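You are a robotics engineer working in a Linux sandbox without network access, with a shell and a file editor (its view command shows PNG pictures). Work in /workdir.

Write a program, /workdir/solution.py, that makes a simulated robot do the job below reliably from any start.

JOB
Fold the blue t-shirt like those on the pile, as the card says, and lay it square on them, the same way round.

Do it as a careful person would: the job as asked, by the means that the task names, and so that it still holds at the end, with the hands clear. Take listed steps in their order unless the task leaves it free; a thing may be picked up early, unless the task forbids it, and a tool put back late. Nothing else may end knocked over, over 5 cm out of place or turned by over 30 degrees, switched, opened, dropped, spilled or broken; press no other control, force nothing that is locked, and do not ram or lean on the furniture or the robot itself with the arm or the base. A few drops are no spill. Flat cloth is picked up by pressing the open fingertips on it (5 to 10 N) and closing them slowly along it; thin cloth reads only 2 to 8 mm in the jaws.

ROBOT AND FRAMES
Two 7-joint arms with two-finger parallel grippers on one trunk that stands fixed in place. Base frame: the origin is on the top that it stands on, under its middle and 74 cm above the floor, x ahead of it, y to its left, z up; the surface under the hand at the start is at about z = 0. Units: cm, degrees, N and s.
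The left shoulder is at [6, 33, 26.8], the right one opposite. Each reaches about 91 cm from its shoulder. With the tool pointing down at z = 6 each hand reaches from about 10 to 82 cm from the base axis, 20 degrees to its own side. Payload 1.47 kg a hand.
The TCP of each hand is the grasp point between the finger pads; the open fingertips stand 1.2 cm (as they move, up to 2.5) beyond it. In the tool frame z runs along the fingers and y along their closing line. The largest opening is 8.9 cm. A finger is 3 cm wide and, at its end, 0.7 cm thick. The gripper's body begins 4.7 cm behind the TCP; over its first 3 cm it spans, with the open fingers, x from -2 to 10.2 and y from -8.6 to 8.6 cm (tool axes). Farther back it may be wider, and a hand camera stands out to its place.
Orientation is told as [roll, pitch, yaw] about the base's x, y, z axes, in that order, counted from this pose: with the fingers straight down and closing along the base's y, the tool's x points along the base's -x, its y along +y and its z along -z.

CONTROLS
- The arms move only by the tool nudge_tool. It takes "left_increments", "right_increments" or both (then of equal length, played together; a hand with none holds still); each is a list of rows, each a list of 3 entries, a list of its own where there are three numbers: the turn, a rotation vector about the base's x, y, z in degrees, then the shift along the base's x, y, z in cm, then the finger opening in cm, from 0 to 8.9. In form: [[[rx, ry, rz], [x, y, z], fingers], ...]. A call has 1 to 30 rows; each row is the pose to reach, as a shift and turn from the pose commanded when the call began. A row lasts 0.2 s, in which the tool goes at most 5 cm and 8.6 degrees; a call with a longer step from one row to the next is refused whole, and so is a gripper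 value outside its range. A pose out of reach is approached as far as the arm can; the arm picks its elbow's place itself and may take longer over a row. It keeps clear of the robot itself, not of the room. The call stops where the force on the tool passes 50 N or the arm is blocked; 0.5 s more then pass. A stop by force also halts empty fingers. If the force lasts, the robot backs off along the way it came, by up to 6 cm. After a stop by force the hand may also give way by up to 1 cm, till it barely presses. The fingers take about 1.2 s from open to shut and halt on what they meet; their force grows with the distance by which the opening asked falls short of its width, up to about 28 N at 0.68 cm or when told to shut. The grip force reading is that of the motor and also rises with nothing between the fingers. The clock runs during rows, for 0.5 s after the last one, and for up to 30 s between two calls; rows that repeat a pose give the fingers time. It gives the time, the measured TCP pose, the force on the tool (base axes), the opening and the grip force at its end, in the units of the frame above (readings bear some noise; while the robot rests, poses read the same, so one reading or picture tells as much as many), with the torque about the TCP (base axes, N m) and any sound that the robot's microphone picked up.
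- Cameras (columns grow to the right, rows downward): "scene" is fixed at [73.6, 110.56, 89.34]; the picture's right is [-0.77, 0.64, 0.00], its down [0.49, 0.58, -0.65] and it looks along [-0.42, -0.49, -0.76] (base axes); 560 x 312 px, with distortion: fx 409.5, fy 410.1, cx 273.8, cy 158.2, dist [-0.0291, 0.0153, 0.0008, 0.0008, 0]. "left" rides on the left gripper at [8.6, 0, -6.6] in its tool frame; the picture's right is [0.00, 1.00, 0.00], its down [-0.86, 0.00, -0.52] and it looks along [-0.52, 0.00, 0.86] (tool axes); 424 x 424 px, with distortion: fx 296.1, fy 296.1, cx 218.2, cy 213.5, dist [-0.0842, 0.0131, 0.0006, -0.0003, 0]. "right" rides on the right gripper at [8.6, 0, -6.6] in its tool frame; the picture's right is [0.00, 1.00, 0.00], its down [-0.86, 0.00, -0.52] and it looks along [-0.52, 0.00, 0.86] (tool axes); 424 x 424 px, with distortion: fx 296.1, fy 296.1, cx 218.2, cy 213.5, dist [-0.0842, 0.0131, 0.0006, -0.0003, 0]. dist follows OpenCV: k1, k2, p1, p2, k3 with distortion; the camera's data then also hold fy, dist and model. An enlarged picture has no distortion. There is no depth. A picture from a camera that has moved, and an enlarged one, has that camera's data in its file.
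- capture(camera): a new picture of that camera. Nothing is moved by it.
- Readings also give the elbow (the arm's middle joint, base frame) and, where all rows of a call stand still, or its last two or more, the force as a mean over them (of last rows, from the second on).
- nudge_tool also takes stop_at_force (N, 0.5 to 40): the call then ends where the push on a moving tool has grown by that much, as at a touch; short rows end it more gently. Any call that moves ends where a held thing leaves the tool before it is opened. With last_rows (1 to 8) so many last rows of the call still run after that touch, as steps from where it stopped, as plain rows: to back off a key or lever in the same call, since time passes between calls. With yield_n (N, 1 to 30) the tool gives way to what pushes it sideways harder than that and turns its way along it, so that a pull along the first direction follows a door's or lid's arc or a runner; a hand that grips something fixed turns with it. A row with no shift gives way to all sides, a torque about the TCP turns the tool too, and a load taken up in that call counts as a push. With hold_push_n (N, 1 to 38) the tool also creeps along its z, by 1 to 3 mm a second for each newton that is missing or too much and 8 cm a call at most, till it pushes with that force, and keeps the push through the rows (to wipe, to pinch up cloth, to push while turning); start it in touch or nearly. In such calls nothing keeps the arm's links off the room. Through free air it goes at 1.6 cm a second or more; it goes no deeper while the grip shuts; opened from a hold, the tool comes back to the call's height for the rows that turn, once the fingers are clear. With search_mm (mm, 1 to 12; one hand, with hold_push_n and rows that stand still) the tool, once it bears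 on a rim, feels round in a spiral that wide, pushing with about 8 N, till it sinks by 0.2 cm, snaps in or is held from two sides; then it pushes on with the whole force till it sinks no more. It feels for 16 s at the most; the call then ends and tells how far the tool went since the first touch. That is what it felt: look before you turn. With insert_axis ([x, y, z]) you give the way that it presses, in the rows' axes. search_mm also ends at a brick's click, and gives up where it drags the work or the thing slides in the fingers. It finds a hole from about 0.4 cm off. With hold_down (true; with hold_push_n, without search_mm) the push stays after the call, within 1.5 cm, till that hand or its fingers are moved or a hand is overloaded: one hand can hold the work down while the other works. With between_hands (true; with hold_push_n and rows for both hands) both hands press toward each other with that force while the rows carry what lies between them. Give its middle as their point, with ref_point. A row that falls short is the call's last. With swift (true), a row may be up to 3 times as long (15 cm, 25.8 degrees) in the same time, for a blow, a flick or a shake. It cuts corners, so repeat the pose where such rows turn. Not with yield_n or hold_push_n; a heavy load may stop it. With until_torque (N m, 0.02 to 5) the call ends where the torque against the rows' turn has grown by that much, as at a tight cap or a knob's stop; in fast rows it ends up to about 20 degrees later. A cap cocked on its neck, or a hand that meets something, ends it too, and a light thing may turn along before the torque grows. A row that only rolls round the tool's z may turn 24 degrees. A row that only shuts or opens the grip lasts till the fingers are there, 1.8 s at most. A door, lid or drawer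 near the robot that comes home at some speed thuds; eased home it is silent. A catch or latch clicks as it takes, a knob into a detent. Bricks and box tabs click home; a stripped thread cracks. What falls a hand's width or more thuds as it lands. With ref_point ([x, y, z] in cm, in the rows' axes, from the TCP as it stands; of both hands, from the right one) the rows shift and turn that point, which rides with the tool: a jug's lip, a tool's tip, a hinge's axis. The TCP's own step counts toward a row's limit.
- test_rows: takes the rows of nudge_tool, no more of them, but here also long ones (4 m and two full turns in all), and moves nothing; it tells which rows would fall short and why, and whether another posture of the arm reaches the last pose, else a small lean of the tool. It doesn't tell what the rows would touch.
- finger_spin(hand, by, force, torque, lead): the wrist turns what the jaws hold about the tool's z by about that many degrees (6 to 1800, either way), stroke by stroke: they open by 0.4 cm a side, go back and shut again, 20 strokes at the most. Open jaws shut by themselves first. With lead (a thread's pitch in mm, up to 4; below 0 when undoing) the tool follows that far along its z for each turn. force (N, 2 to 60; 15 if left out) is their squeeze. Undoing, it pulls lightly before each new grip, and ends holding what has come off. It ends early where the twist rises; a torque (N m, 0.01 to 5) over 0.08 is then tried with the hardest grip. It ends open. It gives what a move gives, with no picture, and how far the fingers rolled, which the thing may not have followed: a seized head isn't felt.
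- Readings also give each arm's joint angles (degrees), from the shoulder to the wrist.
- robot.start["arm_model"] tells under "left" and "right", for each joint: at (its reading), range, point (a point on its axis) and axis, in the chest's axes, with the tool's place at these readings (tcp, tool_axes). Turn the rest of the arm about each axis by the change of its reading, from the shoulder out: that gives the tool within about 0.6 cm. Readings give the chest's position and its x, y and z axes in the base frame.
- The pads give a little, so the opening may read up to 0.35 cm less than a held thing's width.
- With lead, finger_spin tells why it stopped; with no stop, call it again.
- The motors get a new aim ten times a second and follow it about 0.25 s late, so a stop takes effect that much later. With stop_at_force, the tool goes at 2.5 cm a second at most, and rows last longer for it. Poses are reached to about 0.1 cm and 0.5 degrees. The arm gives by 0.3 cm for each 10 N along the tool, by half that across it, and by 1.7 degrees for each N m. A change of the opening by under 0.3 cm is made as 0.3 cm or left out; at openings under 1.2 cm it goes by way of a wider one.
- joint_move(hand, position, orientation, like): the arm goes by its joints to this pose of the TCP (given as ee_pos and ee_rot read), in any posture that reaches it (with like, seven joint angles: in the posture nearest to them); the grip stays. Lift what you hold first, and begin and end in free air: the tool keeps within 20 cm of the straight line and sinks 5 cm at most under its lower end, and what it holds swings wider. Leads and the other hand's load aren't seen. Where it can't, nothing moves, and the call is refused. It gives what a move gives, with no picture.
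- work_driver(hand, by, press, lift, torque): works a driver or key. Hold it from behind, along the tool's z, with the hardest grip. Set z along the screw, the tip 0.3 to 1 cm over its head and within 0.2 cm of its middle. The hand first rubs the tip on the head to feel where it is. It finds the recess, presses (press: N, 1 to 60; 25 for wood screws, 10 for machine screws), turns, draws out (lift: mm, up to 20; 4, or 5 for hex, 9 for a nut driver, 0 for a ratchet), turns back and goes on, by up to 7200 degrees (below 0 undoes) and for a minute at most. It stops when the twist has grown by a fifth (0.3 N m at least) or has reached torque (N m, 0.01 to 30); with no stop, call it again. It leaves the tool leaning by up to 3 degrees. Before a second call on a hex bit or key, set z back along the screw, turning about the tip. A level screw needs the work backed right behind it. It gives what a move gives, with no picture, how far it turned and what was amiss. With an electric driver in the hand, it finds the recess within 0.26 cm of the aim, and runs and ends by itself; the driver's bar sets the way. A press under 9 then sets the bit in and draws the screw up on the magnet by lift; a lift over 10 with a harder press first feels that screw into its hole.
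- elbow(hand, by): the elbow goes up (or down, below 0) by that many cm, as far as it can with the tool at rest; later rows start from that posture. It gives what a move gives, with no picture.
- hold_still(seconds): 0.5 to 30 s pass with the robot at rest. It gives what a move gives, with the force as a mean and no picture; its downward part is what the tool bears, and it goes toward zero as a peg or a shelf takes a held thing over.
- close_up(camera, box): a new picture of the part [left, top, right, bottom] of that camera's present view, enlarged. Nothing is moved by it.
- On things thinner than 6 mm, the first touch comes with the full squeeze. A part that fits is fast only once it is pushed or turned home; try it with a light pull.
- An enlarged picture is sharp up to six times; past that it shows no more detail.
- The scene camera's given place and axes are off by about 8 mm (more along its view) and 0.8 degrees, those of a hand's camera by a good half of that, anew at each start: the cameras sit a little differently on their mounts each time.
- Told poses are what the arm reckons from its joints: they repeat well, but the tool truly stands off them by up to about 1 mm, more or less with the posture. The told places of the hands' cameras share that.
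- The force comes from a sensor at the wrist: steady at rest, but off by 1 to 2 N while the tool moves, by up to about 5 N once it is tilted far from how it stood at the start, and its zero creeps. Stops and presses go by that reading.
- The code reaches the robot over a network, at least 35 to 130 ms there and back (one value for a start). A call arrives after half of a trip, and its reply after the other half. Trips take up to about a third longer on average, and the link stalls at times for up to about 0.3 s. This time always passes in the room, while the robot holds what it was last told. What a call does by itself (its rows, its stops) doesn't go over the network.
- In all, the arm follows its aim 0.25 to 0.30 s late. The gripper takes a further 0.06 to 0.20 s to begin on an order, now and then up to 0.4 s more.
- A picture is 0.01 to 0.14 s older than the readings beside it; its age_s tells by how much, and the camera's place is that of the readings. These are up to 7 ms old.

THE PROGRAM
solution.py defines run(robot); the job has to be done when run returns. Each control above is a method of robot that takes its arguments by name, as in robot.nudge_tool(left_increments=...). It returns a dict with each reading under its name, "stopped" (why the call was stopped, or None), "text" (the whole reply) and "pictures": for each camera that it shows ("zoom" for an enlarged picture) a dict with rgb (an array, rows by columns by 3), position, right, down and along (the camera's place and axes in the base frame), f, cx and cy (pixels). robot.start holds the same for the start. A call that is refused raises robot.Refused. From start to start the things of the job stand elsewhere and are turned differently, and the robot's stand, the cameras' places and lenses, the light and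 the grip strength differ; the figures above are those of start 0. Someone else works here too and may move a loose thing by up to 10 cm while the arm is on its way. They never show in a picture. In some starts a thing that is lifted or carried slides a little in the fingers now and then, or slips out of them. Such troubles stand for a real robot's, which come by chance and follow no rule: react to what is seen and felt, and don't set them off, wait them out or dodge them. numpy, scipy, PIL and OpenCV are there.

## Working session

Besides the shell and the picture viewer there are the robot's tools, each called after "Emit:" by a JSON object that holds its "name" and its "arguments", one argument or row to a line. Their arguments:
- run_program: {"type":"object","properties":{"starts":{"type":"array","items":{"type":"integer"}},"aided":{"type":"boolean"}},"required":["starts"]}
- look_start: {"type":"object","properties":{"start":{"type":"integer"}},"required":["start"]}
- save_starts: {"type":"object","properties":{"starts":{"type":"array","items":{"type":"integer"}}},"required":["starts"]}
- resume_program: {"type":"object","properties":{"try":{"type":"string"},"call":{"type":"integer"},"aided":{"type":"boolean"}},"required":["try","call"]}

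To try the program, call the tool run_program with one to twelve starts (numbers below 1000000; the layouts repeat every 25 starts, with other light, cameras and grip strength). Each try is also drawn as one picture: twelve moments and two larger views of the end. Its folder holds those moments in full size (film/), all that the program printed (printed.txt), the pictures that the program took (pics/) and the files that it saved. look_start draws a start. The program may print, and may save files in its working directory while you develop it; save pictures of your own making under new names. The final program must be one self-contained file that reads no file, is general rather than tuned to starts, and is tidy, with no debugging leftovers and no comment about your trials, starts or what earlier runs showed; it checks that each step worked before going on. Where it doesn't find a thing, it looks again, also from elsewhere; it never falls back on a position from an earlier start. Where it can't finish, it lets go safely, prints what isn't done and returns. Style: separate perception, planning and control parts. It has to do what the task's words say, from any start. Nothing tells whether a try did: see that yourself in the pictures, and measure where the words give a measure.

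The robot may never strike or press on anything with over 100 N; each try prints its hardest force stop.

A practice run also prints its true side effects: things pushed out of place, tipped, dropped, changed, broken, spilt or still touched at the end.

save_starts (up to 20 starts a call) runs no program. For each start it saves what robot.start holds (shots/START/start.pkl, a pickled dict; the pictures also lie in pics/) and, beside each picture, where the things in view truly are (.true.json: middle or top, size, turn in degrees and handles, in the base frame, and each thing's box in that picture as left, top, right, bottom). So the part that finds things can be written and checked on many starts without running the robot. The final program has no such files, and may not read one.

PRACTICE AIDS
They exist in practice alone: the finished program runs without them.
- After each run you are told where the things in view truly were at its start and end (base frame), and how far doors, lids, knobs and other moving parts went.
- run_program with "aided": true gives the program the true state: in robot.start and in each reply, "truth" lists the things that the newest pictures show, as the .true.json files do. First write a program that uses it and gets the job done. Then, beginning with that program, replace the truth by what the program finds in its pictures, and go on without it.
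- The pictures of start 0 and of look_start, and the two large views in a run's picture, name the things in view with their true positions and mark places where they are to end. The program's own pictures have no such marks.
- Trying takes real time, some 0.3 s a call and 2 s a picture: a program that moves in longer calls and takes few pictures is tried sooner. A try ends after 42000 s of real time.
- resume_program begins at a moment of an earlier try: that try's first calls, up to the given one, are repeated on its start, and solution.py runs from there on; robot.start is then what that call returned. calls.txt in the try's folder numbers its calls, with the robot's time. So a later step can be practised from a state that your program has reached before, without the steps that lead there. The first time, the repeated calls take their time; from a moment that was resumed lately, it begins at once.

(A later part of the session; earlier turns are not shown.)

```bash
cd /workdir && cat src/c_plan.py src/d_control.py
```

```text
# ------------------------------------------------------------------ planning

class Aim:
    """Where a hand's shut fingertips go. Yaw is the side that its camera stands out to;
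    lean points to where the wrist stands and is as long as the tilt in degrees."""

    FIELDS = ("tip", "yaw", "opening", "lean")

    def __init__(self, tip=None, yaw=None, opening=None, lean=None):
        self.tip = None if tip is None else np.asarray(tip, float)
        self.lean = None if lean is None else np.zeros(2) + lean
        self.yaw, self.opening = yaw, opening

    def after(self, last):
        return Aim(*[getattr(last if getattr(self, name) is None else self, name) for name in self.FIELDS])

    def toward(self, other, share):
        return Aim(*[(1 - share) * getattr(self, name) + share * getattr(other, name) for name in self.FIELDS])


def distance(a, b):
    return float(np.linalg.norm(np.asarray(a) - b))


def other(hand):
    return HANDS[1 - HANDS.index(hand)]


class Site:
    """The table, with x toward its front edge and y along that edge toward the pile."""

    def __init__(self, edge, pile, shoulders):
        self.edge, self.pile = edge, pile
        self.shoulders = {hand: shoulders[hand][:2] for hand in HANDS}
        self.mast = -0.25 * (self.shoulders["left"] + self.shoulders["right"])
        self.bed = min((self.bed_at([edge - inset, y]) for y in np.arange(-40.0, 12.0) for inset in range(20, 26)),
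                       key=self.bed_cost)
        self.clearing = np.array([edge - 22, min(self.bed.origin[1] + 24, self.pile_start - 17)])

    @property
    def pile_start(self):
        return self.pile.outer(PILE_HALF * [[1, -1], [-1, -1]])[:, 1].min()

    def pile_gap(self, xy):
        """Distance from the pile's outline; below zero on the pile."""
        return (abs(self.pile.inner(xy)) - PILE_HALF).max(-1)

    def height(self, xy):
        """Height of cloth that lies there; it runs up to the pile in a ramp."""
        return PILE_TOP * np.clip(1 - self.pile_gap(xy) / 5.0, 0, 1)

    def floor(self, xy):
        """The highest thing that fingers can meet there."""
        return PILE_TOP if self.pile_gap(xy[:2]) < 2.5 else 0.0

    def above(self, xy, height):
        return at(xy, self.floor(xy) + height)

    def crowding(self, hand, xy):
        """By how much a hand there lacks room from the robot itself."""
        limits = ((self.shoulders[hand], 21.0), (self.shoulders[other(hand)], 15.0), (self.mast, 12.0))
        return sum(max(0.0, limit - distance(xy, centre)) for centre, limit in limits)

    def bed_at(self, collar):
        """A place for the open shirt, its hem clear of the table's edge and of the pile's fold."""
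        hem_x = min(collar[0], self.edge - 23.5)
        if collar[1] + HEM_CORNER[1] > self.pile_start - 3:
            across = self.pile.inner([self.edge, collar[1] + HEM_CORNER[1]])[1]
            hem_x = min(hem_x, self.pile.outer([PILE_HALF[0], across])[0] - 23.5)
        return Placement(collar, np.degrees(np.arcsin((collar[0] - hem_x) / HEM_CORNER[1])))

    def bed_cost(self, bed):
        spots = (("right", (-16, 14)), ("right", (12, 5)), ("left", (-14, 62)), ("left", (-12, 2)))
        crowding = sum(self.crowding(hand, bed.outer(spot)) for hand, spot in spots)
        inner_fold = bed.outer(along(np.array([[-FOLD_HALF, 2], [-FOLD_HALF, HEM_CORNER[1]]])))
        rubbing = sum(max(0.0, 9.0 - np.linalg.norm(inner_fold - foot, axis=1).min())
                      for foot in (self.mast, *self.shoulders.values()))
        overlap = bed.origin[1] + HEM_CORNER[1] - self.pile_start
        on_rim = -4 < overlap < 7 or overlap > 2 * PILE_HALF[1]
        overhang = bed.outer(SLEEVE_TIP)[0] - self.edge
        return 3 * crowding + 8 * rubbing + 30 * on_rim + 12 * (overlap > 0) + 0.2 * abs(overlap) + 0.5 * overhang

    def rest(self, hand):
        """Where a hand waits, out of the other's way."""
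        if hand == "left":
            return Aim([self.edge - 20, self.pile_start + 24, 42], 45, Arms.WIDE, 0)
        return Aim(at(self.shoulders[hand] + [31, 4], 35), 45, Arms.WIDE, 0)

    @staticmethod
    def lookout(xy, height=58):
        """Where the left hand's camera looks down on that spot."""
        return Aim(at(xy, height), 0, Arms.WIDE, [-18, 0])

    def overview(self):
        return self.lookout([self.edge - 22, self.bed.origin[1] + 36])

    def grip(self, hand, xy, closing, opening=3.5):
        """A pinch on the table with the fingers closing along that bearing and the camera away from the arm."""
        xy = np.array([min(xy[0], self.edge - 2.8), xy[1]])
        outward = bearing(xy - self.shoulders[hand]) - (20 if hand == "right" else 0)
        return Aim(at(xy, self.floor(xy)), outward + wrap(closing + 90 - outward, 180), opening, 0)

    def corner_grip(self, hand, corner, closing=None):
        return self.grip(hand, corner.outer([-1.8, 0]), corner.angle if closing is None else closing, 4.0)


def both(left, right, **pace):
    return {"left": left, "right": right, **pace}


def loose_end(outline, site):
    """The corner of a heap that most clearly is an end of the shirt."""
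    return min(outline.corners(3.0), key=lambda corner: corner.width + 90 * (corner.origin[0] > site.edge - 1))


def next_grip(outline, ends, span):
    """From the part that trailed under two held ends: what it is, and its corner to take next.

    Under both sleeves hangs the whole hem; under a sleeve and the opposite hem corner hangs
    the other sleeve, nearer to that hem corner."""
    depth = outline.points[:, 0].max()
    trailing = outline.points[outline.points[:, 0] > depth - 10]
    corners = [corner for corner in outline.corners() if corner.origin[0] > depth - 12] or outline.corners()
    deepest = max(corners, key=lambda corner: corner.origin[0])
    if span > 62 and np.ptp(trailing[:, 1]) > 31:
        return "hem", max(corners, key=lambda corner: corner.origin[0] - corner.origin[1])
    if span > 62 and deepest.origin[1] > (ends["left"][1] + ends["right"][1]) / 2:
        return "sleeve", deepest
    return "end", deepest


def laying_path(site, span):
    """Held by a sleeve and the hem corner below it, the shirt is drawn onto the table over its edge."""
    sleeve, hem = site.bed.outer([[-34, 14.7], [-20, 61.5]])
    rise = hem[0] - sleeve[0]
    hem[1] = sleeve[1] + np.sqrt((span - 2.5) ** 2 - rise ** 2)
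    low = site.floor(hem + [12, 0]) + 9

    def hanging(x, z):
        return both(Aim([x, hem[1], z], 90, lean=0), Aim([x, sleeve[1], z + rise], 90, lean=0))

    return [hanging(site.edge - 4, 70 - rise), hanging(site.edge + 9, 68 - rise), hanging(site.edge + 7, 24),
            hanging(site.edge + 3, low),
            both(Aim([hem[0] + 6.0, hem[1], low], lean=[12, 0]), Aim([sleeve[0] + 17.0, sleeve[1], 25]), speed=15)]


def inner_flap_path(site, shirt):
    """The held side is laid over the back."""
    return [both(Aim(site.above(shirt.outer([-14, 61.3]), 5.5)), Aim(at(shirt.outer([-15, 14.7]), 18.5))),
            both(Aim(site.above(shirt.outer([-12, 61.3]), 4.5)), Aim(at(shirt.outer([-4, 14.7]), 12)), speed=15),
            both(Aim(site.above(shirt.outer([-8.5, 61.3]), 1.8), lean=0), Aim(at(shirt.outer([5, 14.7]), 2.5)),
                 speed=15)]


def turning_over(site, strip, spots):
    """Arcs over the outer fold line. Each spot tells where the held point would lie in the open shirt."""
    path = []
    for angle in (50, 90, 130, 180):
        station = {"speed": 15.0, "rows": 3}
        for hand, (across, down) in spots.items():
            flap = (across - FOLD_HALF - 0.7) * heading(angle)
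            station[hand] = Aim(site.above(strip.outer([FOLD_HALF + flap[0], down]), max(2.2, 0.9 * flap[1] + 0.7)))
        path.append(station)
    return path


def folding_line(site, strip, middle, half):
    """Where the shoulders are drawn back to, so that the fold comes to lie on the bare table."""
    hem = strip.outer([0, HEM_CORNER[1] - 5])

    def cost(line):
        spots = {"left": line.outer([-half, 2]), "right": line.outer([half, 0])}
        crowding = sum(site.crowding(hand, spot) for hand, spot in spots.items())
        crowding += 0.3 * max(site.crowding("left", line.outer([-half, y])) for y in (40, 50, FOLD_TRAVEL))
        overlap = max(0.0, line.outer([0, FOLD_TRAVEL + 7])[1] - site.pile_start)
        overhang = max(0.0, spots["right"][0] + 3 - site.edge)
        return 4 * (crowding + overhang) + overlap + 0.3 * distance(line.origin, middle)

    origins = [middle + [x, y] for x in range(0, 9) for y in range(-24, -3)]
    return min((Placement(origin, bearing(hem - origin) - 90) for origin in origins), key=cost)


def parcel_stand(site):
    """Where the folded shirt lies the way round of the pile, ready for both hands."""
    def cost(stand):
        room = min(distance(corner, foot) for foot in (site.mast, *site.shoulders.values())
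                   for corner in stand.outer(along(PILE_HALF * [[-1, -1], [-1, 1]])))
        return 3 * max(0.0, 9.5 - room) + 0.2 * abs(stand.origin[1] - 22)

    return min((Placement([site.edge - 23, y], -10) for y in np.arange(-5.0, site.pile_start - 18)), key=cost)


# ------------------------------------------------------------------- control

class Arms:
    """Both arms, moved by their fingertips in the working frame."""

    FINGER = 2.5
    HAND_LENGTH = 27.2
    WRIST_OFFSET = 7.6
    WRIST_RANGE = (19.0, 62.5)
    TRUNK_CLEARANCE = 15.0
    WIDE = 8.9

    def __init__(self, robot):
        self.robot = robot
        self.state = robot.start
        self.model = robot.start["arm_model"]
        self.aims = {}
        self.set_frame(0.0)

    def set_frame(self, angle):
        for aim in self.aims.values():
            aim.tip = spin(self.angle - angle).apply(aim.tip)
            aim.lean = spin(self.angle - angle).apply(at(aim.lean, 0))[:2]
            aim.yaw += self.angle - angle
        self.angle = angle
        self.to_base = spin(angle)
        chest = np.array(self.state["chest position"])
        self.shoulders = {hand: spin(-angle).apply(chest + self.model[hand]["point"][0]) for hand in HANDS}

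    def call(self, name, **arguments):
        try:
            reply = getattr(self.robot, name)(**arguments)
        except self.robot.Refused as refusal:
            raise Trouble(f"{name} was refused: {refusal}")
        if "left_ee_pos" in reply:
            self.state = reply
        return reply

    def picture(self, camera):
        return Picture(self.call("capture", camera=camera)["pictures"][camera], self.to_base.inv())

    def close_up(self, camera, box):
        reply = self.call("close_up", camera=camera, box=[int(v) for v in box])
        return Picture(reply["pictures"]["zoom"], self.to_base.inv())

    def measured(self, hand):
        return (np.array(self.state[hand + "_ee_pos"], float),
                Rotation.from_euler("xyz", self.state[hand + "_ee_rot"], degrees=True))

    def tip(self, hand):
        position, turn = self.measured(hand)
        return self.to_base.inv().apply(position - self.FINGER * turn.apply(UP))

    def force(self, hand):
        return self.to_base.inv().apply(self.state[hand + "_wrist_force"])

    def holds(self, hand):
        return 0.09 < self.state[hand + "_opening"] < 3.0

    def azimuth(self, hand, xy):
        return bearing(self.to_base.apply(at(xy, 0) - self.shoulders[hand])) - self.angle

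    def leaning(self, hand, aim):
        """The hand's turn: as asked, but leaning as far as the arm's reach and the trunk demand."""
        turn = Rotation.from_rotvec(np.cross(UP, at(aim.lean, 0)), degrees=True) * spin(aim.yaw + 180)
        ahead = at(heading(-self.angle), 0)
        crowding = np.clip((self.TRUNK_CLEARANCE - aim.tip @ ahead) / self.HAND_LENGTH, 0, 0.7)
        turn = Rotation.from_rotvec(np.cross(UP, ahead) * np.arcsin(crowding)) * turn
        offset = aim.tip - self.shoulders[hand]
        hinge = np.cross(unit(at(offset, 0)), UP)
        angles = np.radians(np.arange(-40, 110, 0.5))
        backs = Rotation.from_rotvec(angles[:, None] * hinge).apply(turn.apply(UP))
        wrists = offset + self.HAND_LENGTH * backs + self.WRIST_OFFSET * np.cross(hinge, backs)
        stretch = np.linalg.norm(wrists, axis=1)
        excess = np.maximum(0, np.maximum(self.WRIST_RANGE[0] - stretch, stretch - self.WRIST_RANGE[1]))
        excess += np.maximum(0, 12.0 - wrists @ unit(at(offset, 0)))
        return Rotation.from_rotvec(angles[np.argmin(excess + 5.0 * abs(angles))] * hinge) * turn

    def levelled(self, hand, aim):
        """The aim, turned as little as it takes for both fingertips of a leaning hand to touch."""
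        def cost(yaw):
            tilt = abs(self.leaning(hand, Aim(yaw=yaw).after(aim)).apply([0, 1, 0])[2])
            return 1000 * max(0.0, tilt - 0.1) + abs(yaw - aim.yaw)

        return Aim(yaw=min(aim.yaw + np.arange(-90, 91, 10), key=cost)).after(aim)

    def pose(self, hand, aim):
        turn = self.to_base * self.leaning(hand, aim)
        return self.to_base.apply(aim.tip) + self.FINGER * turn.apply(UP), turn

    def swing(self, hand, aim):
        """Take an empty hand there by its joints, elbow up and wrist in the middle of its range."""
        position, turn = self.pose(hand, aim)
        sense = np.sign(self.model[hand]["axis"][0][2])
        azimuth = self.azimuth(hand, aim.tip)
        like = [sense * (azimuth + self.angle), -15, 0, 90, 0, 80, sense * wrap(azimuth - aim.yaw)]
        self.call("joint_move", hand=hand, position=position.tolist(),
                  orientation=turn.as_euler("xyz", degrees=True).tolist(), like=[float(q) for q in like])
        self.aims[hand] = aim

    def leg(self, starts, goals, speed, least_rows):
        """Poses from the starts to the goals, one a row, within the limits of a row."""
        longest = max(np.linalg.norm(goals[hand].tip - starts[hand].tip) for hand in goals)
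        count = max(least_rows, int(np.ceil(longest / (0.2 * speed))))

        def poses(share):
            aims = {hand: starts[hand].toward(goals[hand], share) for hand in goals}
            return {hand: (*self.pose(hand, aim), aim.opening) for hand, aim in aims.items()}

        rows, last = [], poses(0.0)
        for index in range(1, count + 1):
            following = poses(index / count)
            turns = {hand: (following[hand][1] * last[hand][1].inv()).as_rotvec() for hand in goals}
            parts = int(np.ceil(max(max(np.linalg.norm(following[hand][0] - last[hand][0]) / 4.8,
                                        np.degrees(np.linalg.norm(turns[hand])) / 8.0, 0.1) for hand in goals)))
            for share in np.arange(1, parts + 1) / parts:
                rows.append({hand: ((1 - share) * last[hand][0] + share * following[hand][0],
                                    Rotation.from_rotvec(share * turns[hand]) * last[hand][1],
                                    following[hand][2]) for hand in goals})
            last = following
        return rows

    def move(self, *stations, **options):
        """Go through the stations: dicts of an Aim for each hand that moves, with speed (cm/s) or rows."""
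        hands = [hand for hand in HANDS if any(hand in station for station in stations)]
        aims, rows = {hand: self.aims[hand] for hand in hands}, []
        for station in stations:
            goals = {hand: station.get(hand, Aim()).after(aims[hand]) for hand in hands}
            rows += self.leg(aims, goals, station.get("speed", 22.0), station.get("rows", 1))
            aims = goals
        origins = {hand: self.measured(hand) for hand in hands}
        rows = self.lead_in(origins, rows[0]) + rows
        for first in range(0, len(rows), 30):
            batch = rows[first:first + 30]
            increments = {hand + "_increments": [
                [(row[hand][1] * origins[hand][1].inv()).as_rotvec(degrees=True).tolist(),
                 (row[hand][0] - origins[hand][0]).tolist(), float(np.clip(row[hand][2], 0, self.WIDE))]
                for row in batch] for hand in hands}
            stopped = self.call("nudge_tool", **increments, **options)["stopped"]
            origins = batch[-1]
            if stopped:
                break
        for hand in hands:
            astray = stopped or np.linalg.norm(self.tip(hand) - aims[hand].tip) > 1.5
            self.aims[hand] = Aim(self.tip(hand)).after(aims[hand]) if astray else aims[hand]
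        return stopped

    @staticmethod
    def lead_in(origins, row):
        """Rows that bridge the gap if the hands stand too far from the first row."""
        turns = {hand: (row[hand][1] * turn.inv()).as_rotvec() for hand, (_, turn) in origins.items()}
        parts = int(np.ceil(max(max(np.linalg.norm(row[hand][0] - origins[hand][0]) / 4.98,
                                    np.degrees(np.linalg.norm(turns[hand])) / 8.55) for hand in origins)))
        return [{hand: (position + (row[hand][0] - position) * index / parts,
                        Rotation.from_rotvec(turns[hand] * index / parts) * turn, row[hand][2])
                 for hand, (position, turn) in origins.items()} for index in range(1, parts)]
```

```bash
cd /workdir && cat src/e_job.py dev/dbg.py dev/f1.py dev/mk.sh
```

```text
class Job:
    """The steps of the job, each checked before the next."""

    def __init__(self, robot):
        self.arms = Arms(robot)
        self.site = self.bare = self.bare_scene = None

    # -- looking

    def survey(self):
        arms = self.arms
        arms.swing("right", Aim([36, -40, 35], 0, Arms.WIDE, 0))
        for spot, yaw in (([37, 40], 15), ([25, 58], 15), ([45, 25], 0), ([40, 55], -30)):
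            arms.swing("left", Aim(at(spot, 58), yaw, Arms.WIDE, -31 * heading(yaw)))
            pile = find_pile(arms.picture("left")) or find_pile(arms.picture("scene"))
            if pile is None:
                continue
            arms.move({"left": Aim(at(pile.outer([0, -14]), 56), pile.angle, lean=-20 * heading(pile.angle))})
            picture = arms.picture("left")
            pile = find_pile(picture)
            edge = pile and find_edge(picture, pile)
            if edge:
                break
        else:
            raise Trouble("the pile and the table's edge were not found")
        frame = Placement([0, 0], edge.angle)
        arms.set_frame(edge.angle)
        self.site = Site(frame.inner(edge.origin)[0], Placement(frame.inner(pile.origin), pile.angle - edge.angle),
                         arms.shoulders)
        self.go(both(self.site.overview(), self.site.rest("right")))
        self.bare = TopView(arms.picture("left"), self.site)
        self.bare_scene = TopView(arms.picture("scene"), self.site)

    def look(self, thickness=0.5, over=None):
        """The shirt from above. The right hand makes way unless it holds the shirt."""
        station = {"left": self.site.overview() if over is None else self.site.lookout(over, 42)}
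        if not self.arms.holds("right"):
            station["right"] = self.site.rest("right")
        self.go(station)
        return TopView(self.arms.picture("left"), self.site, thickness).shirt(self.bare)

    # -- handling

    def go(self, *stations):
        stopped = self.arms.move(*stations)
        if stopped:
            raise Trouble(stopped)

    def carry(self, *stations):
        self.go(*stations)
        for hand in HANDS:
            if self.arms.aims[hand].opening == 0 and not self.arms.holds(hand):
                raise Trouble(f"the {hand} hand has no cloth in it")

    def touch(self, grips, force, height=14.0):
        arms = self.arms
        self.go({hand: Aim(at(grip.tip, height)).after(grip) for hand, grip in grips.items()},
                {hand: Aim(grip.tip + 2.2 * UP) for hand, grip in grips.items()})
        for hand, grip in grips.items():
            arms.move({hand: Aim(at(grip.tip, -1.5)), "speed": 2.5}, stop_at_force=force)

    def pinch(self, grips):
        arms = self.arms
        self.touch({hand: arms.levelled(hand, grip) for hand, grip in grips.items()}, 5.0)
        self.carry({hand: Aim(arms.aims[hand].tip - 0.08 * UP) for hand in grips},
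                   {hand: Aim(opening=0) for hand in grips})

    def release(self, hands, wipe=(0, 0)):
        """Let go, stroking the pinched edge flat on the way out."""
        ends = {hand: self.arms.aims[hand].tip + at(wipe, 0) for hand in hands}
        ends = {hand: at(end, max(end[2], self.site.floor(end) + 1.5)) for hand, end in ends.items()}
        self.go({hand: Aim(opening=2.5) for hand in hands},
                {**{hand: Aim(end) for hand, end in ends.items()}, "speed": 8.0},
                {hand: Aim(end + 12 * UP) for hand, end in ends.items()})

    def put_down(self):
        """Bring whatever the hands still hold over the bare table and let go of it there."""
        arms, site = self.arms, self.site
        holding = [hand for hand in HANDS if arms.aims[hand].opening == 0 and arms.holds(hand)]
        for hand in HANDS:
            if hand not in holding:
                arms.move({hand: Aim(opening=4.0)}, {hand: Aim(at(arms.tip(hand), max(arms.tip(hand)[2], 25)))},
                          {hand: site.rest(hand)})
        if holding:
            gaps = {"left": 14.0, "right": -14.0} if len(holding) == 2 else {holding[0]: 0.0}
            spots = {hand: site.clearing + [0, gap] for hand, gap in gaps.items()}
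            arms.move({hand: Aim(at(arms.tip(hand), max(arms.tip(hand)[2], 30))) for hand in holding},
                      {hand: Aim(at(spot, 60), lean=0) for hand, spot in spots.items()},
                      {hand: Aim(at(spot, 12)) for hand, spot in spots.items()})
            arms.move({hand: Aim(opening=5.0) for hand in holding},
                      {hand: Aim(at(spot, 30)) for hand, spot in spots.items()})

    # -- opening the heap

    def take_end(self, corner):
        """The right hand takes a corner; the left one fetches it first if it lies too far off."""
        site = self.site
        if distance(corner.origin, site.shoulders["right"]) > 77 or site.crowding("right", corner.origin) > 3:
            spot = site.clearing + [4, -14]
            self.go({"right": site.rest("right")})
            self.pinch({"left": site.corner_grip("left", corner)})
            self.carry({"left": Aim(at(corner.origin, 20))}, {"left": Aim(at(spot, 24))}, {"left": Aim(at(spot, 2))})
            self.release(["left"])
            corner = min(self.look().corners(), key=lambda found: distance(found.origin, spot))
        self.go({"left": site.rest("left")})
        self.pinch({"right": site.corner_grip("right", corner)})

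    def take_tail(self):
        """The shirt hangs out from the right hand and trails on the table; the left takes its far end."""
        site = self.site
        top = np.array([site.edge - 20, min(site.pile_start - 8, site.bed.origin[1] + 36)])
        end = top + [3, -30]
        self.carry({"right": Aim(at(self.arms.tip("right"), 20))}, {"right": Aim(at(top, 80), 90)},
                   {"rows": 4}, {"right": Aim(at(end, 48)), "speed": 18})
        corners = self.look().corners()
        tail = max(corners, key=lambda corner: (corner.origin - end) @ unit(top - end))
        self.pinch({"left": site.corner_grip("left", tail)})

    def spread(self, heights):
        """Raise both held points and draw them gently apart. Gives the length of cloth between them."""
        arms, site = self.arms, self.site
        rise = heights["right"] - heights["left"]
        gap = np.sqrt(np.clip(distance(arms.tip("left"), arms.tip("right")), 38, 56) ** 2 - rise ** 2)
        middle = np.array([site.edge - 6, site.bed.origin[1] + 39])

        def apart(width, **pace):
            return both(Aim(at(middle + [0, width / 2], heights["left"]), 90, lean=0),
                        Aim(at(middle - [0, width / 2], heights["right"]), 90, lean=0), **pace)

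        self.carry({hand: Aim(at(arms.tip(hand), max(arms.tip(hand)[2], 16))) for hand in HANDS}, apart(gap))
        arms.move(apart(80, speed=2.5), stop_at_force=2.0)
        if not all(arms.holds(hand) for hand in HANDS):
            raise Trouble("the shirt slipped out while it was spread")
        return distance(arms.tip("left"), arms.tip("right"))

    def drape(self):
        """Lay what hangs between the hands on the table, its lowest part outermost; the left lets go."""
        site = self.site
        ends = {"left": np.array([site.edge - 34, self.arms.tip("left")[1] - 2]),
                "right": np.array([site.edge - 32, self.arms.tip("right")[1]])}
        homeward = unit(site.shoulders["right"] - ends["right"])
        self.carry(both(Aim(at(ends["left"], 28)), Aim(at(ends["right"], 28)), speed=18),
                   both(Aim(site.above(ends["left"], 6)), Aim(at(ends["right"], 8), lean=35 * homeward)))
        self.release(["left"])
        return ends

    def take_by_side(self):
        """Regrip until the right hand has a sleeve and the left the hem corner below it."""
        site = self.site
        kind, corner = "end", loose_end(self.look(over=self.look().points.mean(0)), site)
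        for _ in range(8):
            if kind == "end":
                if self.arms.holds("right"):
                    self.release(["right"])
                self.take_end(corner)
                self.take_tail()
            else:
                self.pinch({"left": site.corner_grip("left", corner, 90 if kind == "hem" else None)})
            span = self.spread({"left": 58, "right": 70} if kind == "hem" else {"left": 56, "right": 56})
            if kind == "hem" and 46 < span < 57:
                return span
            ends = self.drape()
            kind, corner = next_grip(self.look(), ends, span)
        raise Trouble("the shirt did not open")

    # -- folding

    def lay_out(self, span):
        """Spread the shirt back up and fold the held side in."""
        site = self.site
        for _ in range(3):
            self.carry(*laying_path(site, span))
            view = TopView(self.arms.picture("scene"), site)
            if view.yellow_near(site.bed.outer([0, 17]), 13) > 4:
                raise Trouble("the shirt lies front up")
            shirt, miss = fit_open_shirt(view.shirt(self.bare_scene), site.bed, site.edge)
            if miss < 3.5:
                break
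            self.carry({hand: Aim(self.arms.aims[hand].tip + [12, 0, 30]) for hand in HANDS})
        else:
            raise Trouble("the shirt does not lie open")
        self.carry(*inner_flap_path(site, site.bed))
        self.release(HANDS, 3 * site.bed.axes[0])

    def fold_outer_side(self):
        site = self.site
        outline = self.look()
        strip = fit_strip(outline, site.bed)
        hem = min(outline.corners(), key=lambda corner: distance(corner.origin, strip.outer(HEM_CORNER)))
        if distance(hem.origin, strip.outer(HEM_CORNER)) > 7:
            raise Trouble("the hem's outer corner does not lie open")
        sleeve = strip.outer([outline.reach(strip, 0, (11, 13))[1].min() - 2, 12])
        grips = {"left": site.grip("left", hem.origin - [1.6, 1.8] @ strip.axes, strip.angle),
                 "right": site.grip("right", sleeve, strip.angle)}
        self.pinch(grips)
        self.carry(*turning_over(site, strip, {hand: strip.inner(grip.tip[:2]) for hand, grip in grips.items()}))
        self.release(HANDS, -2 * strip.axes[0])

    def fold_outer_sleeve(self):
        site = self.site
        outline = self.look()
        strip = fit_strip(outline, site.bed)
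        points = strip.inner(outline.points)
        points = points[points[:, 1] < 22]
        if points[:, 0].max() < FOLD_HALF + 2:
            return
        tip = points[points[:, 0] > points[:, 0].max() - 2.5].mean(0)
        self.pinch({"right": site.grip("right", strip.outer(tip), strip.angle)})
        self.carry(*turning_over(site, strip, {"right": SLEEVE_TIP - [2.5, 0]})[1:])
        self.release(["right"], -3 * strip.axes[0])

    def fold_across(self):
        """Carry the shoulders over to the hem, so that the hem ends up behind and the front on top."""
        site = self.site
        outline = self.look(1.0)
        strip = fit_strip(outline, site.bed)
        widths = outline.reach(strip, 0, (8, 57))[1] + FOLD_HALF
        if widths.max() > 33 or widths.min() < 23:
            raise Trouble("the sides are not folded in evenly")
        grips = {}
        for hand, outward, span in (("left", 180, (-9, -6)), ("right", 0, (6, 9))):
            across = (np.median(outline.reach(strip, outward, span)[1]) - 1.9) * heading(outward)[0]
            down = 1.2 - np.median(outline.reach(strip, -90, (across - 1, across + 1))[1])
            grips[hand] = Aim(at(strip.outer([across, down]), 0), strip.angle, 3.5, 0)
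        middle = (grips["left"].tip + grips["right"].tip)[:2] / 2
        half = distance(grips["left"].tip, grips["right"].tip) / 2 + 0.4
        line = folding_line(site, strip, middle, half)
        floor = max(site.floor(line.outer([x, FOLD_TRAVEL + 3])) for x in (-half, half))

        def held(travel, height, lean, speed=18.0):
            return both(*[Aim(at(line.outer([x, travel]), height), line.angle, lean=lean * line.axes[1])
                          for x in (-half, half)], speed=speed)

        self.pinch({"left": grips["left"]})
        self.carry({"left": Aim(grips["left"].tip + 2 * UP, lean=30 * strip.axes[1])})
        self.pinch({"right": grips["right"]})
        self.carry({hand: Aim(at(grip.tip, 4)) for hand, grip in grips.items()}, held(0, 6, 30, 12), held(0, 17, 45, 12))
        self.carry(held(12, 17, 65), held(FOLD_TRAVEL - 26, 17.5 + floor / 2, 35),
                   held(FOLD_TRAVEL - 8.5, 18.5 + floor, 25), {"rows": 2},
                   held(FOLD_TRAVEL - 2.5, 10 + floor, 25, 12), held(FOLD_TRAVEL, 2 + floor, 25, 12))
        self.release(HANDS, 5 * line.axes[1])

    # -- putting it on the pile

    def turn_round(self):
        """Slide the folded shirt round under two fingers till it lies the way of the pile."""
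        arms, site = self.arms, self.site
        stand = parcel_stand(site)
        for _ in range(4):
            parcel = find_parcel(self.look(1.5))
            turn = wrap(stand.angle - parcel.angle)
            if abs(turn) < 25 and parcel.outline.points[:, 0].max() < site.edge:
                return parcel
            spot = np.array([parcel.size[0] / 2 - 7, 0])
            yaw = parcel.angle + 90
            self.touch({"right": arms.levelled("right", Aim(at(parcel.outer(spot), 0), yaw, Arms.WIDE, 0))}, 3.5)
            yaw, height = arms.aims["right"].yaw, arms.tip("right")[2]
            pivot = np.array([stand.origin[0] + 2, min(stand.origin[1], site.pile_start - 23)])
            path = [{"right": Aim(at(Placement(pivot + share ** 2 * (stand.origin - pivot),
                                               parcel.angle + share * turn).outer(spot), height), yaw + share * turn),
                     "speed": 10.0} for share in np.linspace(0, 1, 7)]
            self.go(*path, {"right": Aim(at(path[-1]["right"].tip, 14))})
        raise Trouble("the folded shirt did not turn")

    def stack(self, parcel):
        """Lift the folded shirt by both ends of its fold and lay it on the pile, collar first."""
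        arms, site = self.arms, self.site
        self.go({"left": site.lookout(site.pile.origin - [0, 4], 50)})
        picture = arms.picture("left")
        pile = site.pile = find_pile(picture, site.pile.origin) or site.pile
        bare = TopView(picture, site)
        hold = parcel.size / 2 - [1.7, 2.2]
        sides = {"left": 1, "right": -1}
        self.pinch({hand: Aim(at(parcel.outer(hold * [1, side]), 0.8), parcel.angle + 90, 4.0, 0)
                    for hand, side in sides.items()})
        slant = unit(hold @ pile.axes)
        short = next(step for step in range(40)
                     if distance(pile.outer(hold * [1, -1]) - step * slant, site.shoulders["right"]) < 85)
        goal = Placement(pile.origin - short * slant, pile.angle)

        def held(frame, back, height, speed=18.0):
            return {**{hand: Aim(at(frame.outer([hold[0] - back, side * hold[1]]), height), frame.angle + 90)
                       for hand, side in sides.items()}, "speed": speed}

        length = parcel.size[0] - 2
        high = PILE_TOP + length + 5
        self.carry(held(parcel, 0, 8, 12), held(parcel, 8, 24), held(parcel, 12, high),
                   held(goal, length - 3, high, 15), {"rows": 5})
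        self.carry(*[held(goal, back, PILE_TOP + height, 12) for back, height in
                     ((length - 3, length), (22, length - 6), (13, 19), (5, 10), (1.5, 4), (0, 2.5))])
        if short:
            self.release(["right"], 3 * pile.axes[0])
            self.carry({"left": held(pile, 0, PILE_TOP + 3)["left"], "speed": 6.0})
        self.release(["left"] if short else HANDS, 3 * pile.axes[0])
        self.go(both(site.lookout(pile.origin - [0, 4], 50), site.rest("right")))
        return find_parcel(TopView(arms.picture("left"), site, 1.5).shirt(bare))


# ---- development only
import time, pickle, json, os, traceback
np.set_printoptions(precision=1,suppress=True,linewidth=200)
def log(*a): print(*a,file=open('log.txt','a'))
_call=Arms.call
DEV={}
def _dcall(s,name,**k):
    t=time.time(); s.n=getattr(s,'n',0)+1; DEV['arms']=s
    try: r=_call(s,name,**k)
    except Trouble as e:
        log(f'#{s.n} REFUSED',e); raise
    if name in('capture','close_up'):
        out=[]
        for th in r.get('truth') or []:
            if th['name']=='blue t-shirt':
                s.P=P=s.to_base.inv().apply(np.array(th['own_corners']+[th['neck']])); out+=['TRUTH',*P,'open',th['lies_open'],'top',th['top_z'],{k:v for k,v in th.items() if k not in('name','centre','corners','top_z','own_corners','lies_open','neck','box')} or '']
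            elif th['name'].startswith('folded') and th['centre'][2]>2: out+=['PILE',s.to_base.inv().apply(th['centre'])[:2],round(wrap(th['yaw']-90-s.angle,180),1)]
        log(f"#{s.n} pic {k.get('camera')}",*out)
    else:
        extra=[l for l in r['text'].split('\n') if 'reach' in l or 'short' in l or 'sound' in l or 'heard' in l]
        log(f"#{s.n} {name[:5]} real {time.time()-t:.0f} t={s.state['clock']}",*[f"| {h[0]} {s.tip(h)} F{s.force(h)} o{s.state[h+'_opening']} q{[int(q) for q in s.state[h+'_joint angles']]}" for h in HANDS if h+'_increments' in k or k.get('hand')==h],(r.get('stopped') or '')[:110],*extra)
    return r
Arms.call=_dcall
def fmt(o):
    if isinstance(o,Placement): return f"<{o.origin} {o.angle:.1f} {getattr(o,'size','')}{round(getattr(o,'width',0)) or ''}>"
    if isinstance(o,Aim): return f"Aim({o.tip} y{o.yaw and round(o.yaw)})"
    if isinstance(o,(tuple,list)): return '('+' '.join(fmt(x) for x in o)+')'
    if isinstance(o,dict): return ' '.join(k[0]+':'+fmt(v) for k,v in o.items())
    if isinstance(o,float): return f'{o:.1f}'
    return str(o) if isinstance(o,(str,int,np.ndarray)) else ''
def enc(o):
    if isinstance(o,dict): return {k:enc(v) for k,v in o.items()}
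    if isinstance(o,list): return [enc(v) for v in o]
    if type(o).__name__ in globals() and hasattr(o,'__dict__') and not isinstance(o,Rotation): return ('@'+type(o).__name__,enc(o.__dict__))
    return o
def dec(o):
    if isinstance(o,tuple) and len(o)==2 and isinstance(o[0],str) and o[0][0]=='@':
        x=object.__new__(globals()[o[0][1:]]); x.__dict__.update(dec(o[1])); return x
    if isinstance(o,dict): return {k:dec(v) for k,v in o.items()}
    if isinstance(o,list): return [dec(v) for v in o]
    return o
def _wrap(name,f,job=False):
    def g(*a,**k):
        if job:
            j=a[0]; n=getattr(j.arms,'n',0); log('>>',name,fmt(a[1:])); DEV['step']=name if name not in('pinch','look') else DEV.get('step')
            if name not in('pinch','look'): pickle.dump(enc(dict(angle=j.arms.angle,aims=j.arms.aims,site=j.site,n=n)),open(f'ck_{n:03d}_{name}.pkl','wb'))
        try: r=f(*a,**k)
        except Exception as e:
            log('!!',name,repr(e)[:150]); raise
        if fmt(r): log('  =',name,fmt(r))
        return r
    return g
for _n in list(vars(Job)):
    if _n[0]!='_' and callable(getattr(Job,_n)) and _n not in('go','carry','touch','release','look'): setattr(Job,_n,_wrap(_n,getattr(Job,_n),True))
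for _n in 'find_pile find_edge fit_open_shirt fit_strip find_parcel loose_end next_grip folding_line parcel_stand'.split():
    if _n in globals(): globals()[_n]=_wrap(_n,globals()[_n])
_shirt=TopView.shirt
def _dshirt(v,*a,**k):
    o=None
    try: o=_shirt(v,*a,**k); return o
    finally:
        A=DEV['arms']; np.savez_compressed(f"top_{A.n:03d}_{DEV['step']}.npz",rgb=v.rgb.astype(np.uint8),o=v.xy[0,0],mask=o.mask if o else v.blue,P=getattr(A,'P',np.zeros((0,3))))
TopView.shirt=_dshirt
_init=TopView.__init__
def _dinit(v,*a,**k):
    _init(v,*a,**k)
    if DEV.get('step')=='survey': pickle.dump(enc(v),open(f"bare_{DEV['arms'].n:03d}.pkl",'wb'))
TopView.__init__=_dinit
_carry=Job.carry
def _dcarry(j,*st,**k):
    try: _carry(j,*st,**k)
    finally:
        if DEV['step'] in FILM and not any(getattr(x,'opening',1)==0 for x in st[-1].values()): j.arms.picture('scene')
Job.carry=_dcarry
FILM=('spread','fold_across','stack')
def restore(job,d,ck):
    import glob
    c=dec(pickle.load(open(f'/workdir/runs/{d}/{ck}.pkl','rb')))
    job.arms.set_frame(c['angle']); job.arms.aims=c['aims']; job.site=c['site']; job.arms.n=c['n']; DEV['arms']=job.arms
    job.bare,job.bare_scene=[dec(pickle.load(open(f,'rb'))) for f in sorted(glob.glob(f'/workdir/runs/{d}/bare_*'))[-2:]]
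def run(robot):
    j=Job(robot); log(time.ctime())
    try:
        j.survey(); log('site',j.site.edge,fmt(j.site.pile),fmt(j.site.bed))
        for attempt in range(2):
            try:
                j.lay_out(j.take_by_side()); break
            except Trouble:
                if attempt or j.arms.state['clock']>120: raise
                j.put_down()
        j.fold_outer_side(); j.fold_outer_sleeve(); j.fold_across(); j.stack(j.turn_round())
    except Exception: log(traceback.format_exc()[-600:])
    j.arms.picture('scene'); log('END',time.ctime())
#!/bin/bash
cd /workdir
cat src/[a-e]_*.py dev/dbg.py $1 > solution.py
python -c "exec(open('solution.py').read())"; python -m pyflakes solution.py 2>/dev/null; date
```

```bash
cd /workdir; cat dev/lg.sh; ls runs/ runs/013_start101 runs/013_start101/film; nproc
```

```text
#!/bin/bash
sed -e 's/ q\[[^]]*\]//g' -e 's/stopped in row \([0-9]*\) (\([a-z]*\) hand): the force on the tool changed.*/TOUCH/' -e 's/  */ /g' -e 's/\[ /[/g' -e 's/ \]/]/g' -e 's/nudge real/n/' /workdir/runs/$1/log.txt | cut -c1-${2:-200}
runs/:
003_start1
004_start1
005_start0
005_start10
005_start11
005_start19
005_start23
005_start3
005_start4
005_start5
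006_start0
006_start11
006_start15
006_start19
006_start23
006_start4
007_start0
007_start10
007_start13
007_start15
007_start18
007_start19
007_start22
007_start23
007_start3
007_start31
007_start36
007_start8
008_start0
008_start10
008_start13
008_start19
008_start23
008_start6
009_start0
010_start19
011_start19
012_start19
013_start101
013_start110
013_start113
013_start119
013_start122
013_start123

runs/013_start101:
bare_007.pkl
bare_008.pkl
calls.txt
ck_000_survey.pkl
ck_008_take_by_side.pkl
ck_012_take_end.pkl
ck_016_take_tail.pkl
ck_023_spread.pkl
ck_026_drape.pkl
ck_033_spread.pkl
ck_036_drape.pkl
ck_041_take_end.pkl
ck_045_take_tail.pkl
ck_052_spread.pkl
ck_055_drape.pkl
ck_062_spread.pkl
ck_065_drape.pkl
ck_070_take_end.pkl
ck_074_take_tail.pkl
ck_081_spread.pkl
ck_084_drape.pkl
ck_091_spread.pkl
ck_094_drape.pkl
ck_099_take_end.pkl
ck_103_take_tail.pkl
ck_110_spread.pkl
ck_113_drape.pkl
ck_120_spread.pkl
ck_123_drape.pkl
film
film.png
log.txt
pics
printed.txt
solution.py
top_010_take_by_side.npz
top_012_take_by_side.npz
top_020_take_tail.npz
top_030_drape.npz
top_040_drape.npz
top_049_take_tail.npz
top_059_drape.npz
top_069_drape.npz
top_078_take_tail.npz
top_088_drape.npz
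top_098_drape.npz
top_107_take_tail.npz
top_117_drape.npz
top_127_drape.npz

runs/013_start101/film:
00_0s.png
01_25s.png
02_53s.png
03_66s.png
04_83s.png
05_116s.png
06_147s.png
07_177s.png
08_219s.png
09_249s.png
10_305s.png
11_346s.png
2
```

```bash
cd /workdir && grep -E "^>>|^  =|!!|site|force|block" runs/013_start101/log.txt | cut -c1-170 | grep -v "pinch" | head -60; echo; grep -E "^>>|^  =|!!|site|force|block" runs/013_start113/log.txt | cut -c1-260 | grep -v ">> pinch" | grep -v "push on the" | head -60
```

```text
>> survey ()
  = find_pile <[58.8 29.3] -40.9 >
  = find_pile <[59.1 29.3] -40.9 >
  = find_edge <[74.9 15.6] -45.0 >
site 41.94633073294104 <[21.  62.5] 4.2 > <[16.9  6. ] 1.4 >
>> take_by_side ()
  = loose_end <[15.7 44.2] 106.8 91>
>> take_end (<[15.7 44.2] 106.8 91>)
#15 nudge real 82 t=24.6 | r [16.2 42.5  0.4] F[ 0.2 -0.2  1.6] o4.0 q[41, 45, 18, 86, -17, 50, 93] stopped in row 6 (right hand): the force on the tool changed by as muc
>> take_tail ()
#22 nudge real 67 t=45.5 | l [29.  40.2  0.9] F[-0.4 -0.   2.4] o4.0 q[12, 24, 18, 122, -12, 35, -16] stopped in row 5 (left hand): the force on the tool changed by as mu
>> spread (l:56 r:56)
#26 nudge real 75 t=56.0 | l [35.9 76.6 56.1] F[-0.6 -1.3 -0.9] o0.36 q[2, 22, 2, 55, 0, 50, 48] | r [35.9 13.3 56. ] F[ 0.1  0.9 -0.8] o0.31 q[15, -4, 13, 57, 1, 126, -1
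  = spread 63.3
>> drape ()
  = drape l:[ 7.9 74.6] r:[ 9.9 13.3]
  = next_grip (hem <[32.9 30.2] -32.2 117>)
#32 nudge real 71 t=71.5 | l [31.5 31.3  0.2] F[-0.1 -0.   1.7] o4.03 q[19, 27, 21, 119, -17, 36, 8] stopped in row 6 (left hand): the force on the tool changed by as muc
>> spread (l:58 r:70)
#36 nudge real 74 t=86.2 | l [36.  67.1 58.1] F[-0.5 -1.9 -0.3] o0.36 q[3, 16, 7, 54, -2, 63, 55] | r [35.9 22.8 69.9] F[ 0.3  1.7 -1.5] o0.31 q[20, -10, 9, 55, 4, 94, -1
  = spread 45.9
>> drape ()
  = drape l:[ 7.9 65.1] r:[ 9.9 22.8]
  = next_grip (end <[23.4 16.8] -84.5 150>)
>> take_end (<[23.4 16.8] -84.5 150>)
#44 nudge real 37 t=107.8 | r [23.3 18.6  0.8] F[ 0.5 -0.2  3.1] o4.0 q[25, 6, 25, 148, -5, 25, 95] stopped in row 5 (right hand): the force on the tool changed by as muc
>> take_tail ()
#51 nudge real 26 t=127.7 | l [21.5 37.8  0.3] F[ 0.1 -0.1  1.7] o4.0 q[15, 13, 14, 139, -7, 28, -21] stopped in row 6 (left hand): the force on the tool changed by as mu
>> spread (l:56 r:56)
#55 nudge real 93 t=142.6 | l [35.9 80.  55.9] F[-0.3 -2.  -0.9] o0.31 q[1, 24, 0, 55, 0, 43, 45] | r [36.  10.  56.1] F[0.5 1.8 0. ] o0.28 q[16, -10, 8, 63, 2, 127, -18]
  = spread 70.0
>> drape ()
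  = drape l:[ 7.9 78. ] r:[ 9.9 10. ]
  = next_grip (hem <[23.4 23. ] -56.5 109>)
#61 nudge real 37 t=157.3 | l [22.6 24.5  0.3] F[ 0.2 -0.6  1.9] o4.0 q[15, 14, 32, 139, -16, 28, 16] stopped in row 6 (left hand): the force on the tool changed by as mu
>> spread (l:58 r:70)
#65 nudge real 43 t=169.2 | l [35.9 66.5 58. ] F[-0.1 -1.8 -0.2] o0.39 q[-2, 16, 17, 54, -6, 64, 57] | r [36.  23.4 70. ] F[ 0.4  1.8 -1.4] o0.28 q[18, -8, 11, 53, 3, 95,
  = spread 44.8
>> drape ()
  = drape l:[ 7.9 64.5] r:[ 9.9 23.4]
  = next_grip (end <[39.4 35. ] -43.7 113>)
>> take_end (<[39.4 35. ] -43.7 113>)
#73 nudge real 24 t=190.9 | r [38.2 36.3  0.5] F[0.5 0.6 2.1] o3.95 q[59, 37, -28, 104, 24, 43, 16] stopped in row 6 (right hand): the force on the tool changed by as muc
>> take_tail ()
#80 nudge real 30 t=210.5 | l [18.7 31.4  0.3] F[-0.4  0.5  2.3] o4.0 q[6, 8, 30, 147, -9, 25, 14] stopped in row 6 (left hand): the force on the tool changed by as much 
>> spread (l:56 r:56)
#84 nudge real 55 t=221.7 | l [36.  76.1 55.9] F[-0.1 -1.7 -1.1] o0.36 q[-5, 22, 13, 55, -8, 51, 52] | r [36.  13.8 56.1] F[-0.   1.8 -0.1] o0.39 q[60, -3, -27, 55, -2, 1
  = spread 62.2
>> drape ()
  = drape l:[ 7.9 74.1] r:[ 9.9 13.8]
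  = next_grip (hem <[24.9 13.8] -61.7 111>)
#90 nudge real 35 t=237.5 | l [24.2 15.4  0.2] F[-0.4 -0.3  1.5] o4.0 q[13, 25, 46, 131, -32, 34, 39] stopped in row 6 (left hand): the force on the tool changed by as mu
>> spread (l:58 r:70)
#94 nudge real 32 t=251.2 | l [36.  66.4 58. ] F[-0.1 -2.2  0.3] o0.45 q[-17, 18, 40, 55, -18, 65, 62] | r [35.9 23.7 70. ] F[ 0.3  1.6 -1.3] o0.39 q[61, -8, -19, 53, -7,
  = spread 44.3
>> drape ()
  = drape l:[ 7.9 64.4] r:[ 9.9 23.7]
  = next_grip (end <[34.7 17.5] -50.5 88>)
>> take_end (<[34.7 17.5] -50.5 88>)
#102 nudge real 20 t=273.0 | r [33.5 18.9  0.3] F[0.5 0.5 2.2] o4.0 q[41, 7, -4, 147, 1, 25, 40] stopped in row 6 (right hand): the force on the tool changed by as much a

>> survey ()
  = find_pile <[54.7 37.7] -39.3 >
  = find_pile <[54.7 37.7] -39.3 >
  = find_edge <[73.5 22.3] -44.9 >
site 36.29473856312981 <[12.1 65.3] 5.6 > <[12.3  9. ] 5.3 >
>> take_by_side ()
  = loose_end <[-0.5 37.5] 119.1 83>
>> take_end (<[-0.5 37.5] 119.1 83>)
#15 nudge real 84 t=27.4 | r [ 0.4 36.   0.3] F[0.4 0.1 2.3] o3.92 q[46, 47, 31, 89, -29, 52, 104] stopped in row 7 (right hand): the force on the tool changed by as much as was asked; the commanded pose now l
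>> take_tail ()
#18 nudge real 237 t=35.4 | r [ 2.3 15.5  3.1] F[0.1 0.4 5.6] o0.29 q[51, 65, 34, 65, -6, 110, 100] stopped in row 13 (right hand): the force on the tool passed its limit at 73 N (the readings are from after th
!! take_tail Trouble('stopped in row 13 (right hand): the force on the tool passed its limit at 73 N (the readings are from after the stop); the commanded pose is 
!! take_by_side Trouble('stopped in row 13 (right hand): the force on the tool passed its limit at 73 N (the readings are from after the stop); the commanded pose is 
>> put_down ()
>> take_by_side ()
  = loose_end <[4.5 9. ] -60.1 103>
>> take_end (<[4.5 9. ] -60.1 103>)
#29 nudge real 77 t=64.7 | r [ 3.7 10.8  0.8] F[ 0.3 -0.7  2.5] o3.97 q[24, 13, 52, 145, 0, 28, 92] stopped in row 6 (right hand): the force on the tool changed by as much as was asked; the commanded pose now l
>> take_tail ()
#36 nudge real 70 t=85.5 | l [14.8 33.4  0.1] F[-0.3  0.1  2.8] o3.97 q[-19, 3, 52, 155, -7, 22, 17] stopped in row 7 (left hand): the force on the tool changed by as much as was asked; the commanded pose now li
>> spread (l:56 r:56)
#40 nudge real 113 t=100.1 | l [30.3 79.7 55.9] F[-2.9 -0.3 -2.3] o0.45 q[-21, 22, 31, 54, -17, 57, 50] | r [30.2 16.1 56.1] F[ 0.   1.8 -0.8] o0.19 q[-1, -1, 40, 53, 1, 126, -5] stopped in row 13 (left hand): the force on the tool changed by as much as was as
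  = spread 63.6
>> drape ()
  = drape l:[ 2.3 77.7] r:[ 4.3 16.1]
  = next_grip (hem <[19.  22.8] -25.3 136>)
#46 nudge real 40 t=115.3 | l [17.6 23.5  0.5] F[ 0.1 -0.2  1.9] o4.0 q[-43, -39, 100, 145, 60, 45, -36] stopped in row 6 (left hand): the force on the tool changed by as much as was asked; the commanded pose now li
>> spread (l:58 r:70)
#50 nudge real 26 t=128.5 | l [30.4 68.  57.9] F[-2.3  0.  -0.9] o0.4 q[-127, -29, 95, 53, 46, 80, 33] | r [30.2 27.9 70. ] F[ 0.1  1.2 -1.6] o0.19 q[11, -6, 24, 54, 6, 88, -6] stopped in row 6 (right hand): the force on the tool changed by as much as was aske
  = spread 41.9
>> drape ()
  = drape l:[ 2.3 66. ] r:[ 4.3 27.9]
  = next_grip (end <[29.5 40.2] 37.4 100>)
>> take_end (<[29.5 40.2] 37.4 100>)
#58 nudge real 42 t=149.0 | r [28.1 39.2  0.4] F[ 0.4 -0.2  1.3] o4.03 q[33, 37, 12, 100, -10, 44, -31] stopped in row 6 (right hand): the force on the tool changed by as much as was asked; the commanded pose now l
>> take_tail ()
#65 nudge real 32 t=171.0 | l [11.  41.3  0.7] F[0. 0. 3.] o4.03 q[-63, -58, 91, 151, 74, 62, -39] stopped in row 6 (left hand): the force on the tool changed by as much as was asked; the commanded pose now li
>> spread (l:56 r:56)
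#69 nudge real 58 t=181.9 | l [30.3 82.7 56. ] F[-3.2  0.2 -1.8] o0.29 q[-146, -42, 94, 51, 67, 66, 20] | r [30.3 13.3 56.1] F[-0.1  1.3 -1. ] o0.45 q[33, -6, 5, 59, 1, 126, -5] stopped in row 15 (right hand): the force on the tool changed by as much as was as
  = spread 69.4
>> drape ()
  = drape l:[ 2.3 80.7] r:[ 4.3 13.3]
  = next_grip (sleeve <[22.5 58.2] 20.5 73>)
#75 nudge real 40 t=199.1 | l [20.9 57.7  4.1] F[-0.7 -0.1  2.1] o4.0 q[-103, -80, 88, 114, 80, 86, 27] stopped in row 7 (left hand): the force on the tool changed by as much as was asked; the commanded pose now li
>> spread (l:56 r:56)
#79 nudge real 34 t=209.2 | l [30.3 76.6 55.9] F[-2.8  0.3 -1.8] o0.29 q[-139, -40, 89, 51, 64, 76, 24] | r [30.2 19.5 55.9] F[-0.3  1.6 -1.2] o0.4 q[33, 0, 7, 53, 0, 121, -4] stopped in row 12 (right hand): the force on the tool changed by as much as was aske
  = spread 57.1
>> drape ()
  = drape l:[ 2.3 74.6] r:[ 4.3 19.5]
  = next_grip (end <[35.3 34. ] -3.1 109>)
>> take_end (<[35.3 34. ] -3.1 109>)
#87 nudge real 16 t=230.8 | r [33.4 34.2  0.2] F[-0.3 -0.3  0.5] o4.0 q[49, 29, -10, 113, 8, 37, -9] stopped in row 6 (right hand): the force on the tool changed by as much as was asked; the commanded pose now l
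>> take_tail ()
#94 nudge real 32 t=251.2 | l [13.2 40.6  0.4] F[0.  0.3 2.7] o3.97 q[-65, -55, 94, 147, 73, 60, -88] stopped in row 6 (left hand): the force on the tool changed by as much as was asked; the commanded pose now li
!! pinch Trouble('the left hand has no cloth in it')
!! take_tail Trouble('the left hand has no cloth in it')
!! take_by_side Trouble('the left hand has no cloth in it')
```

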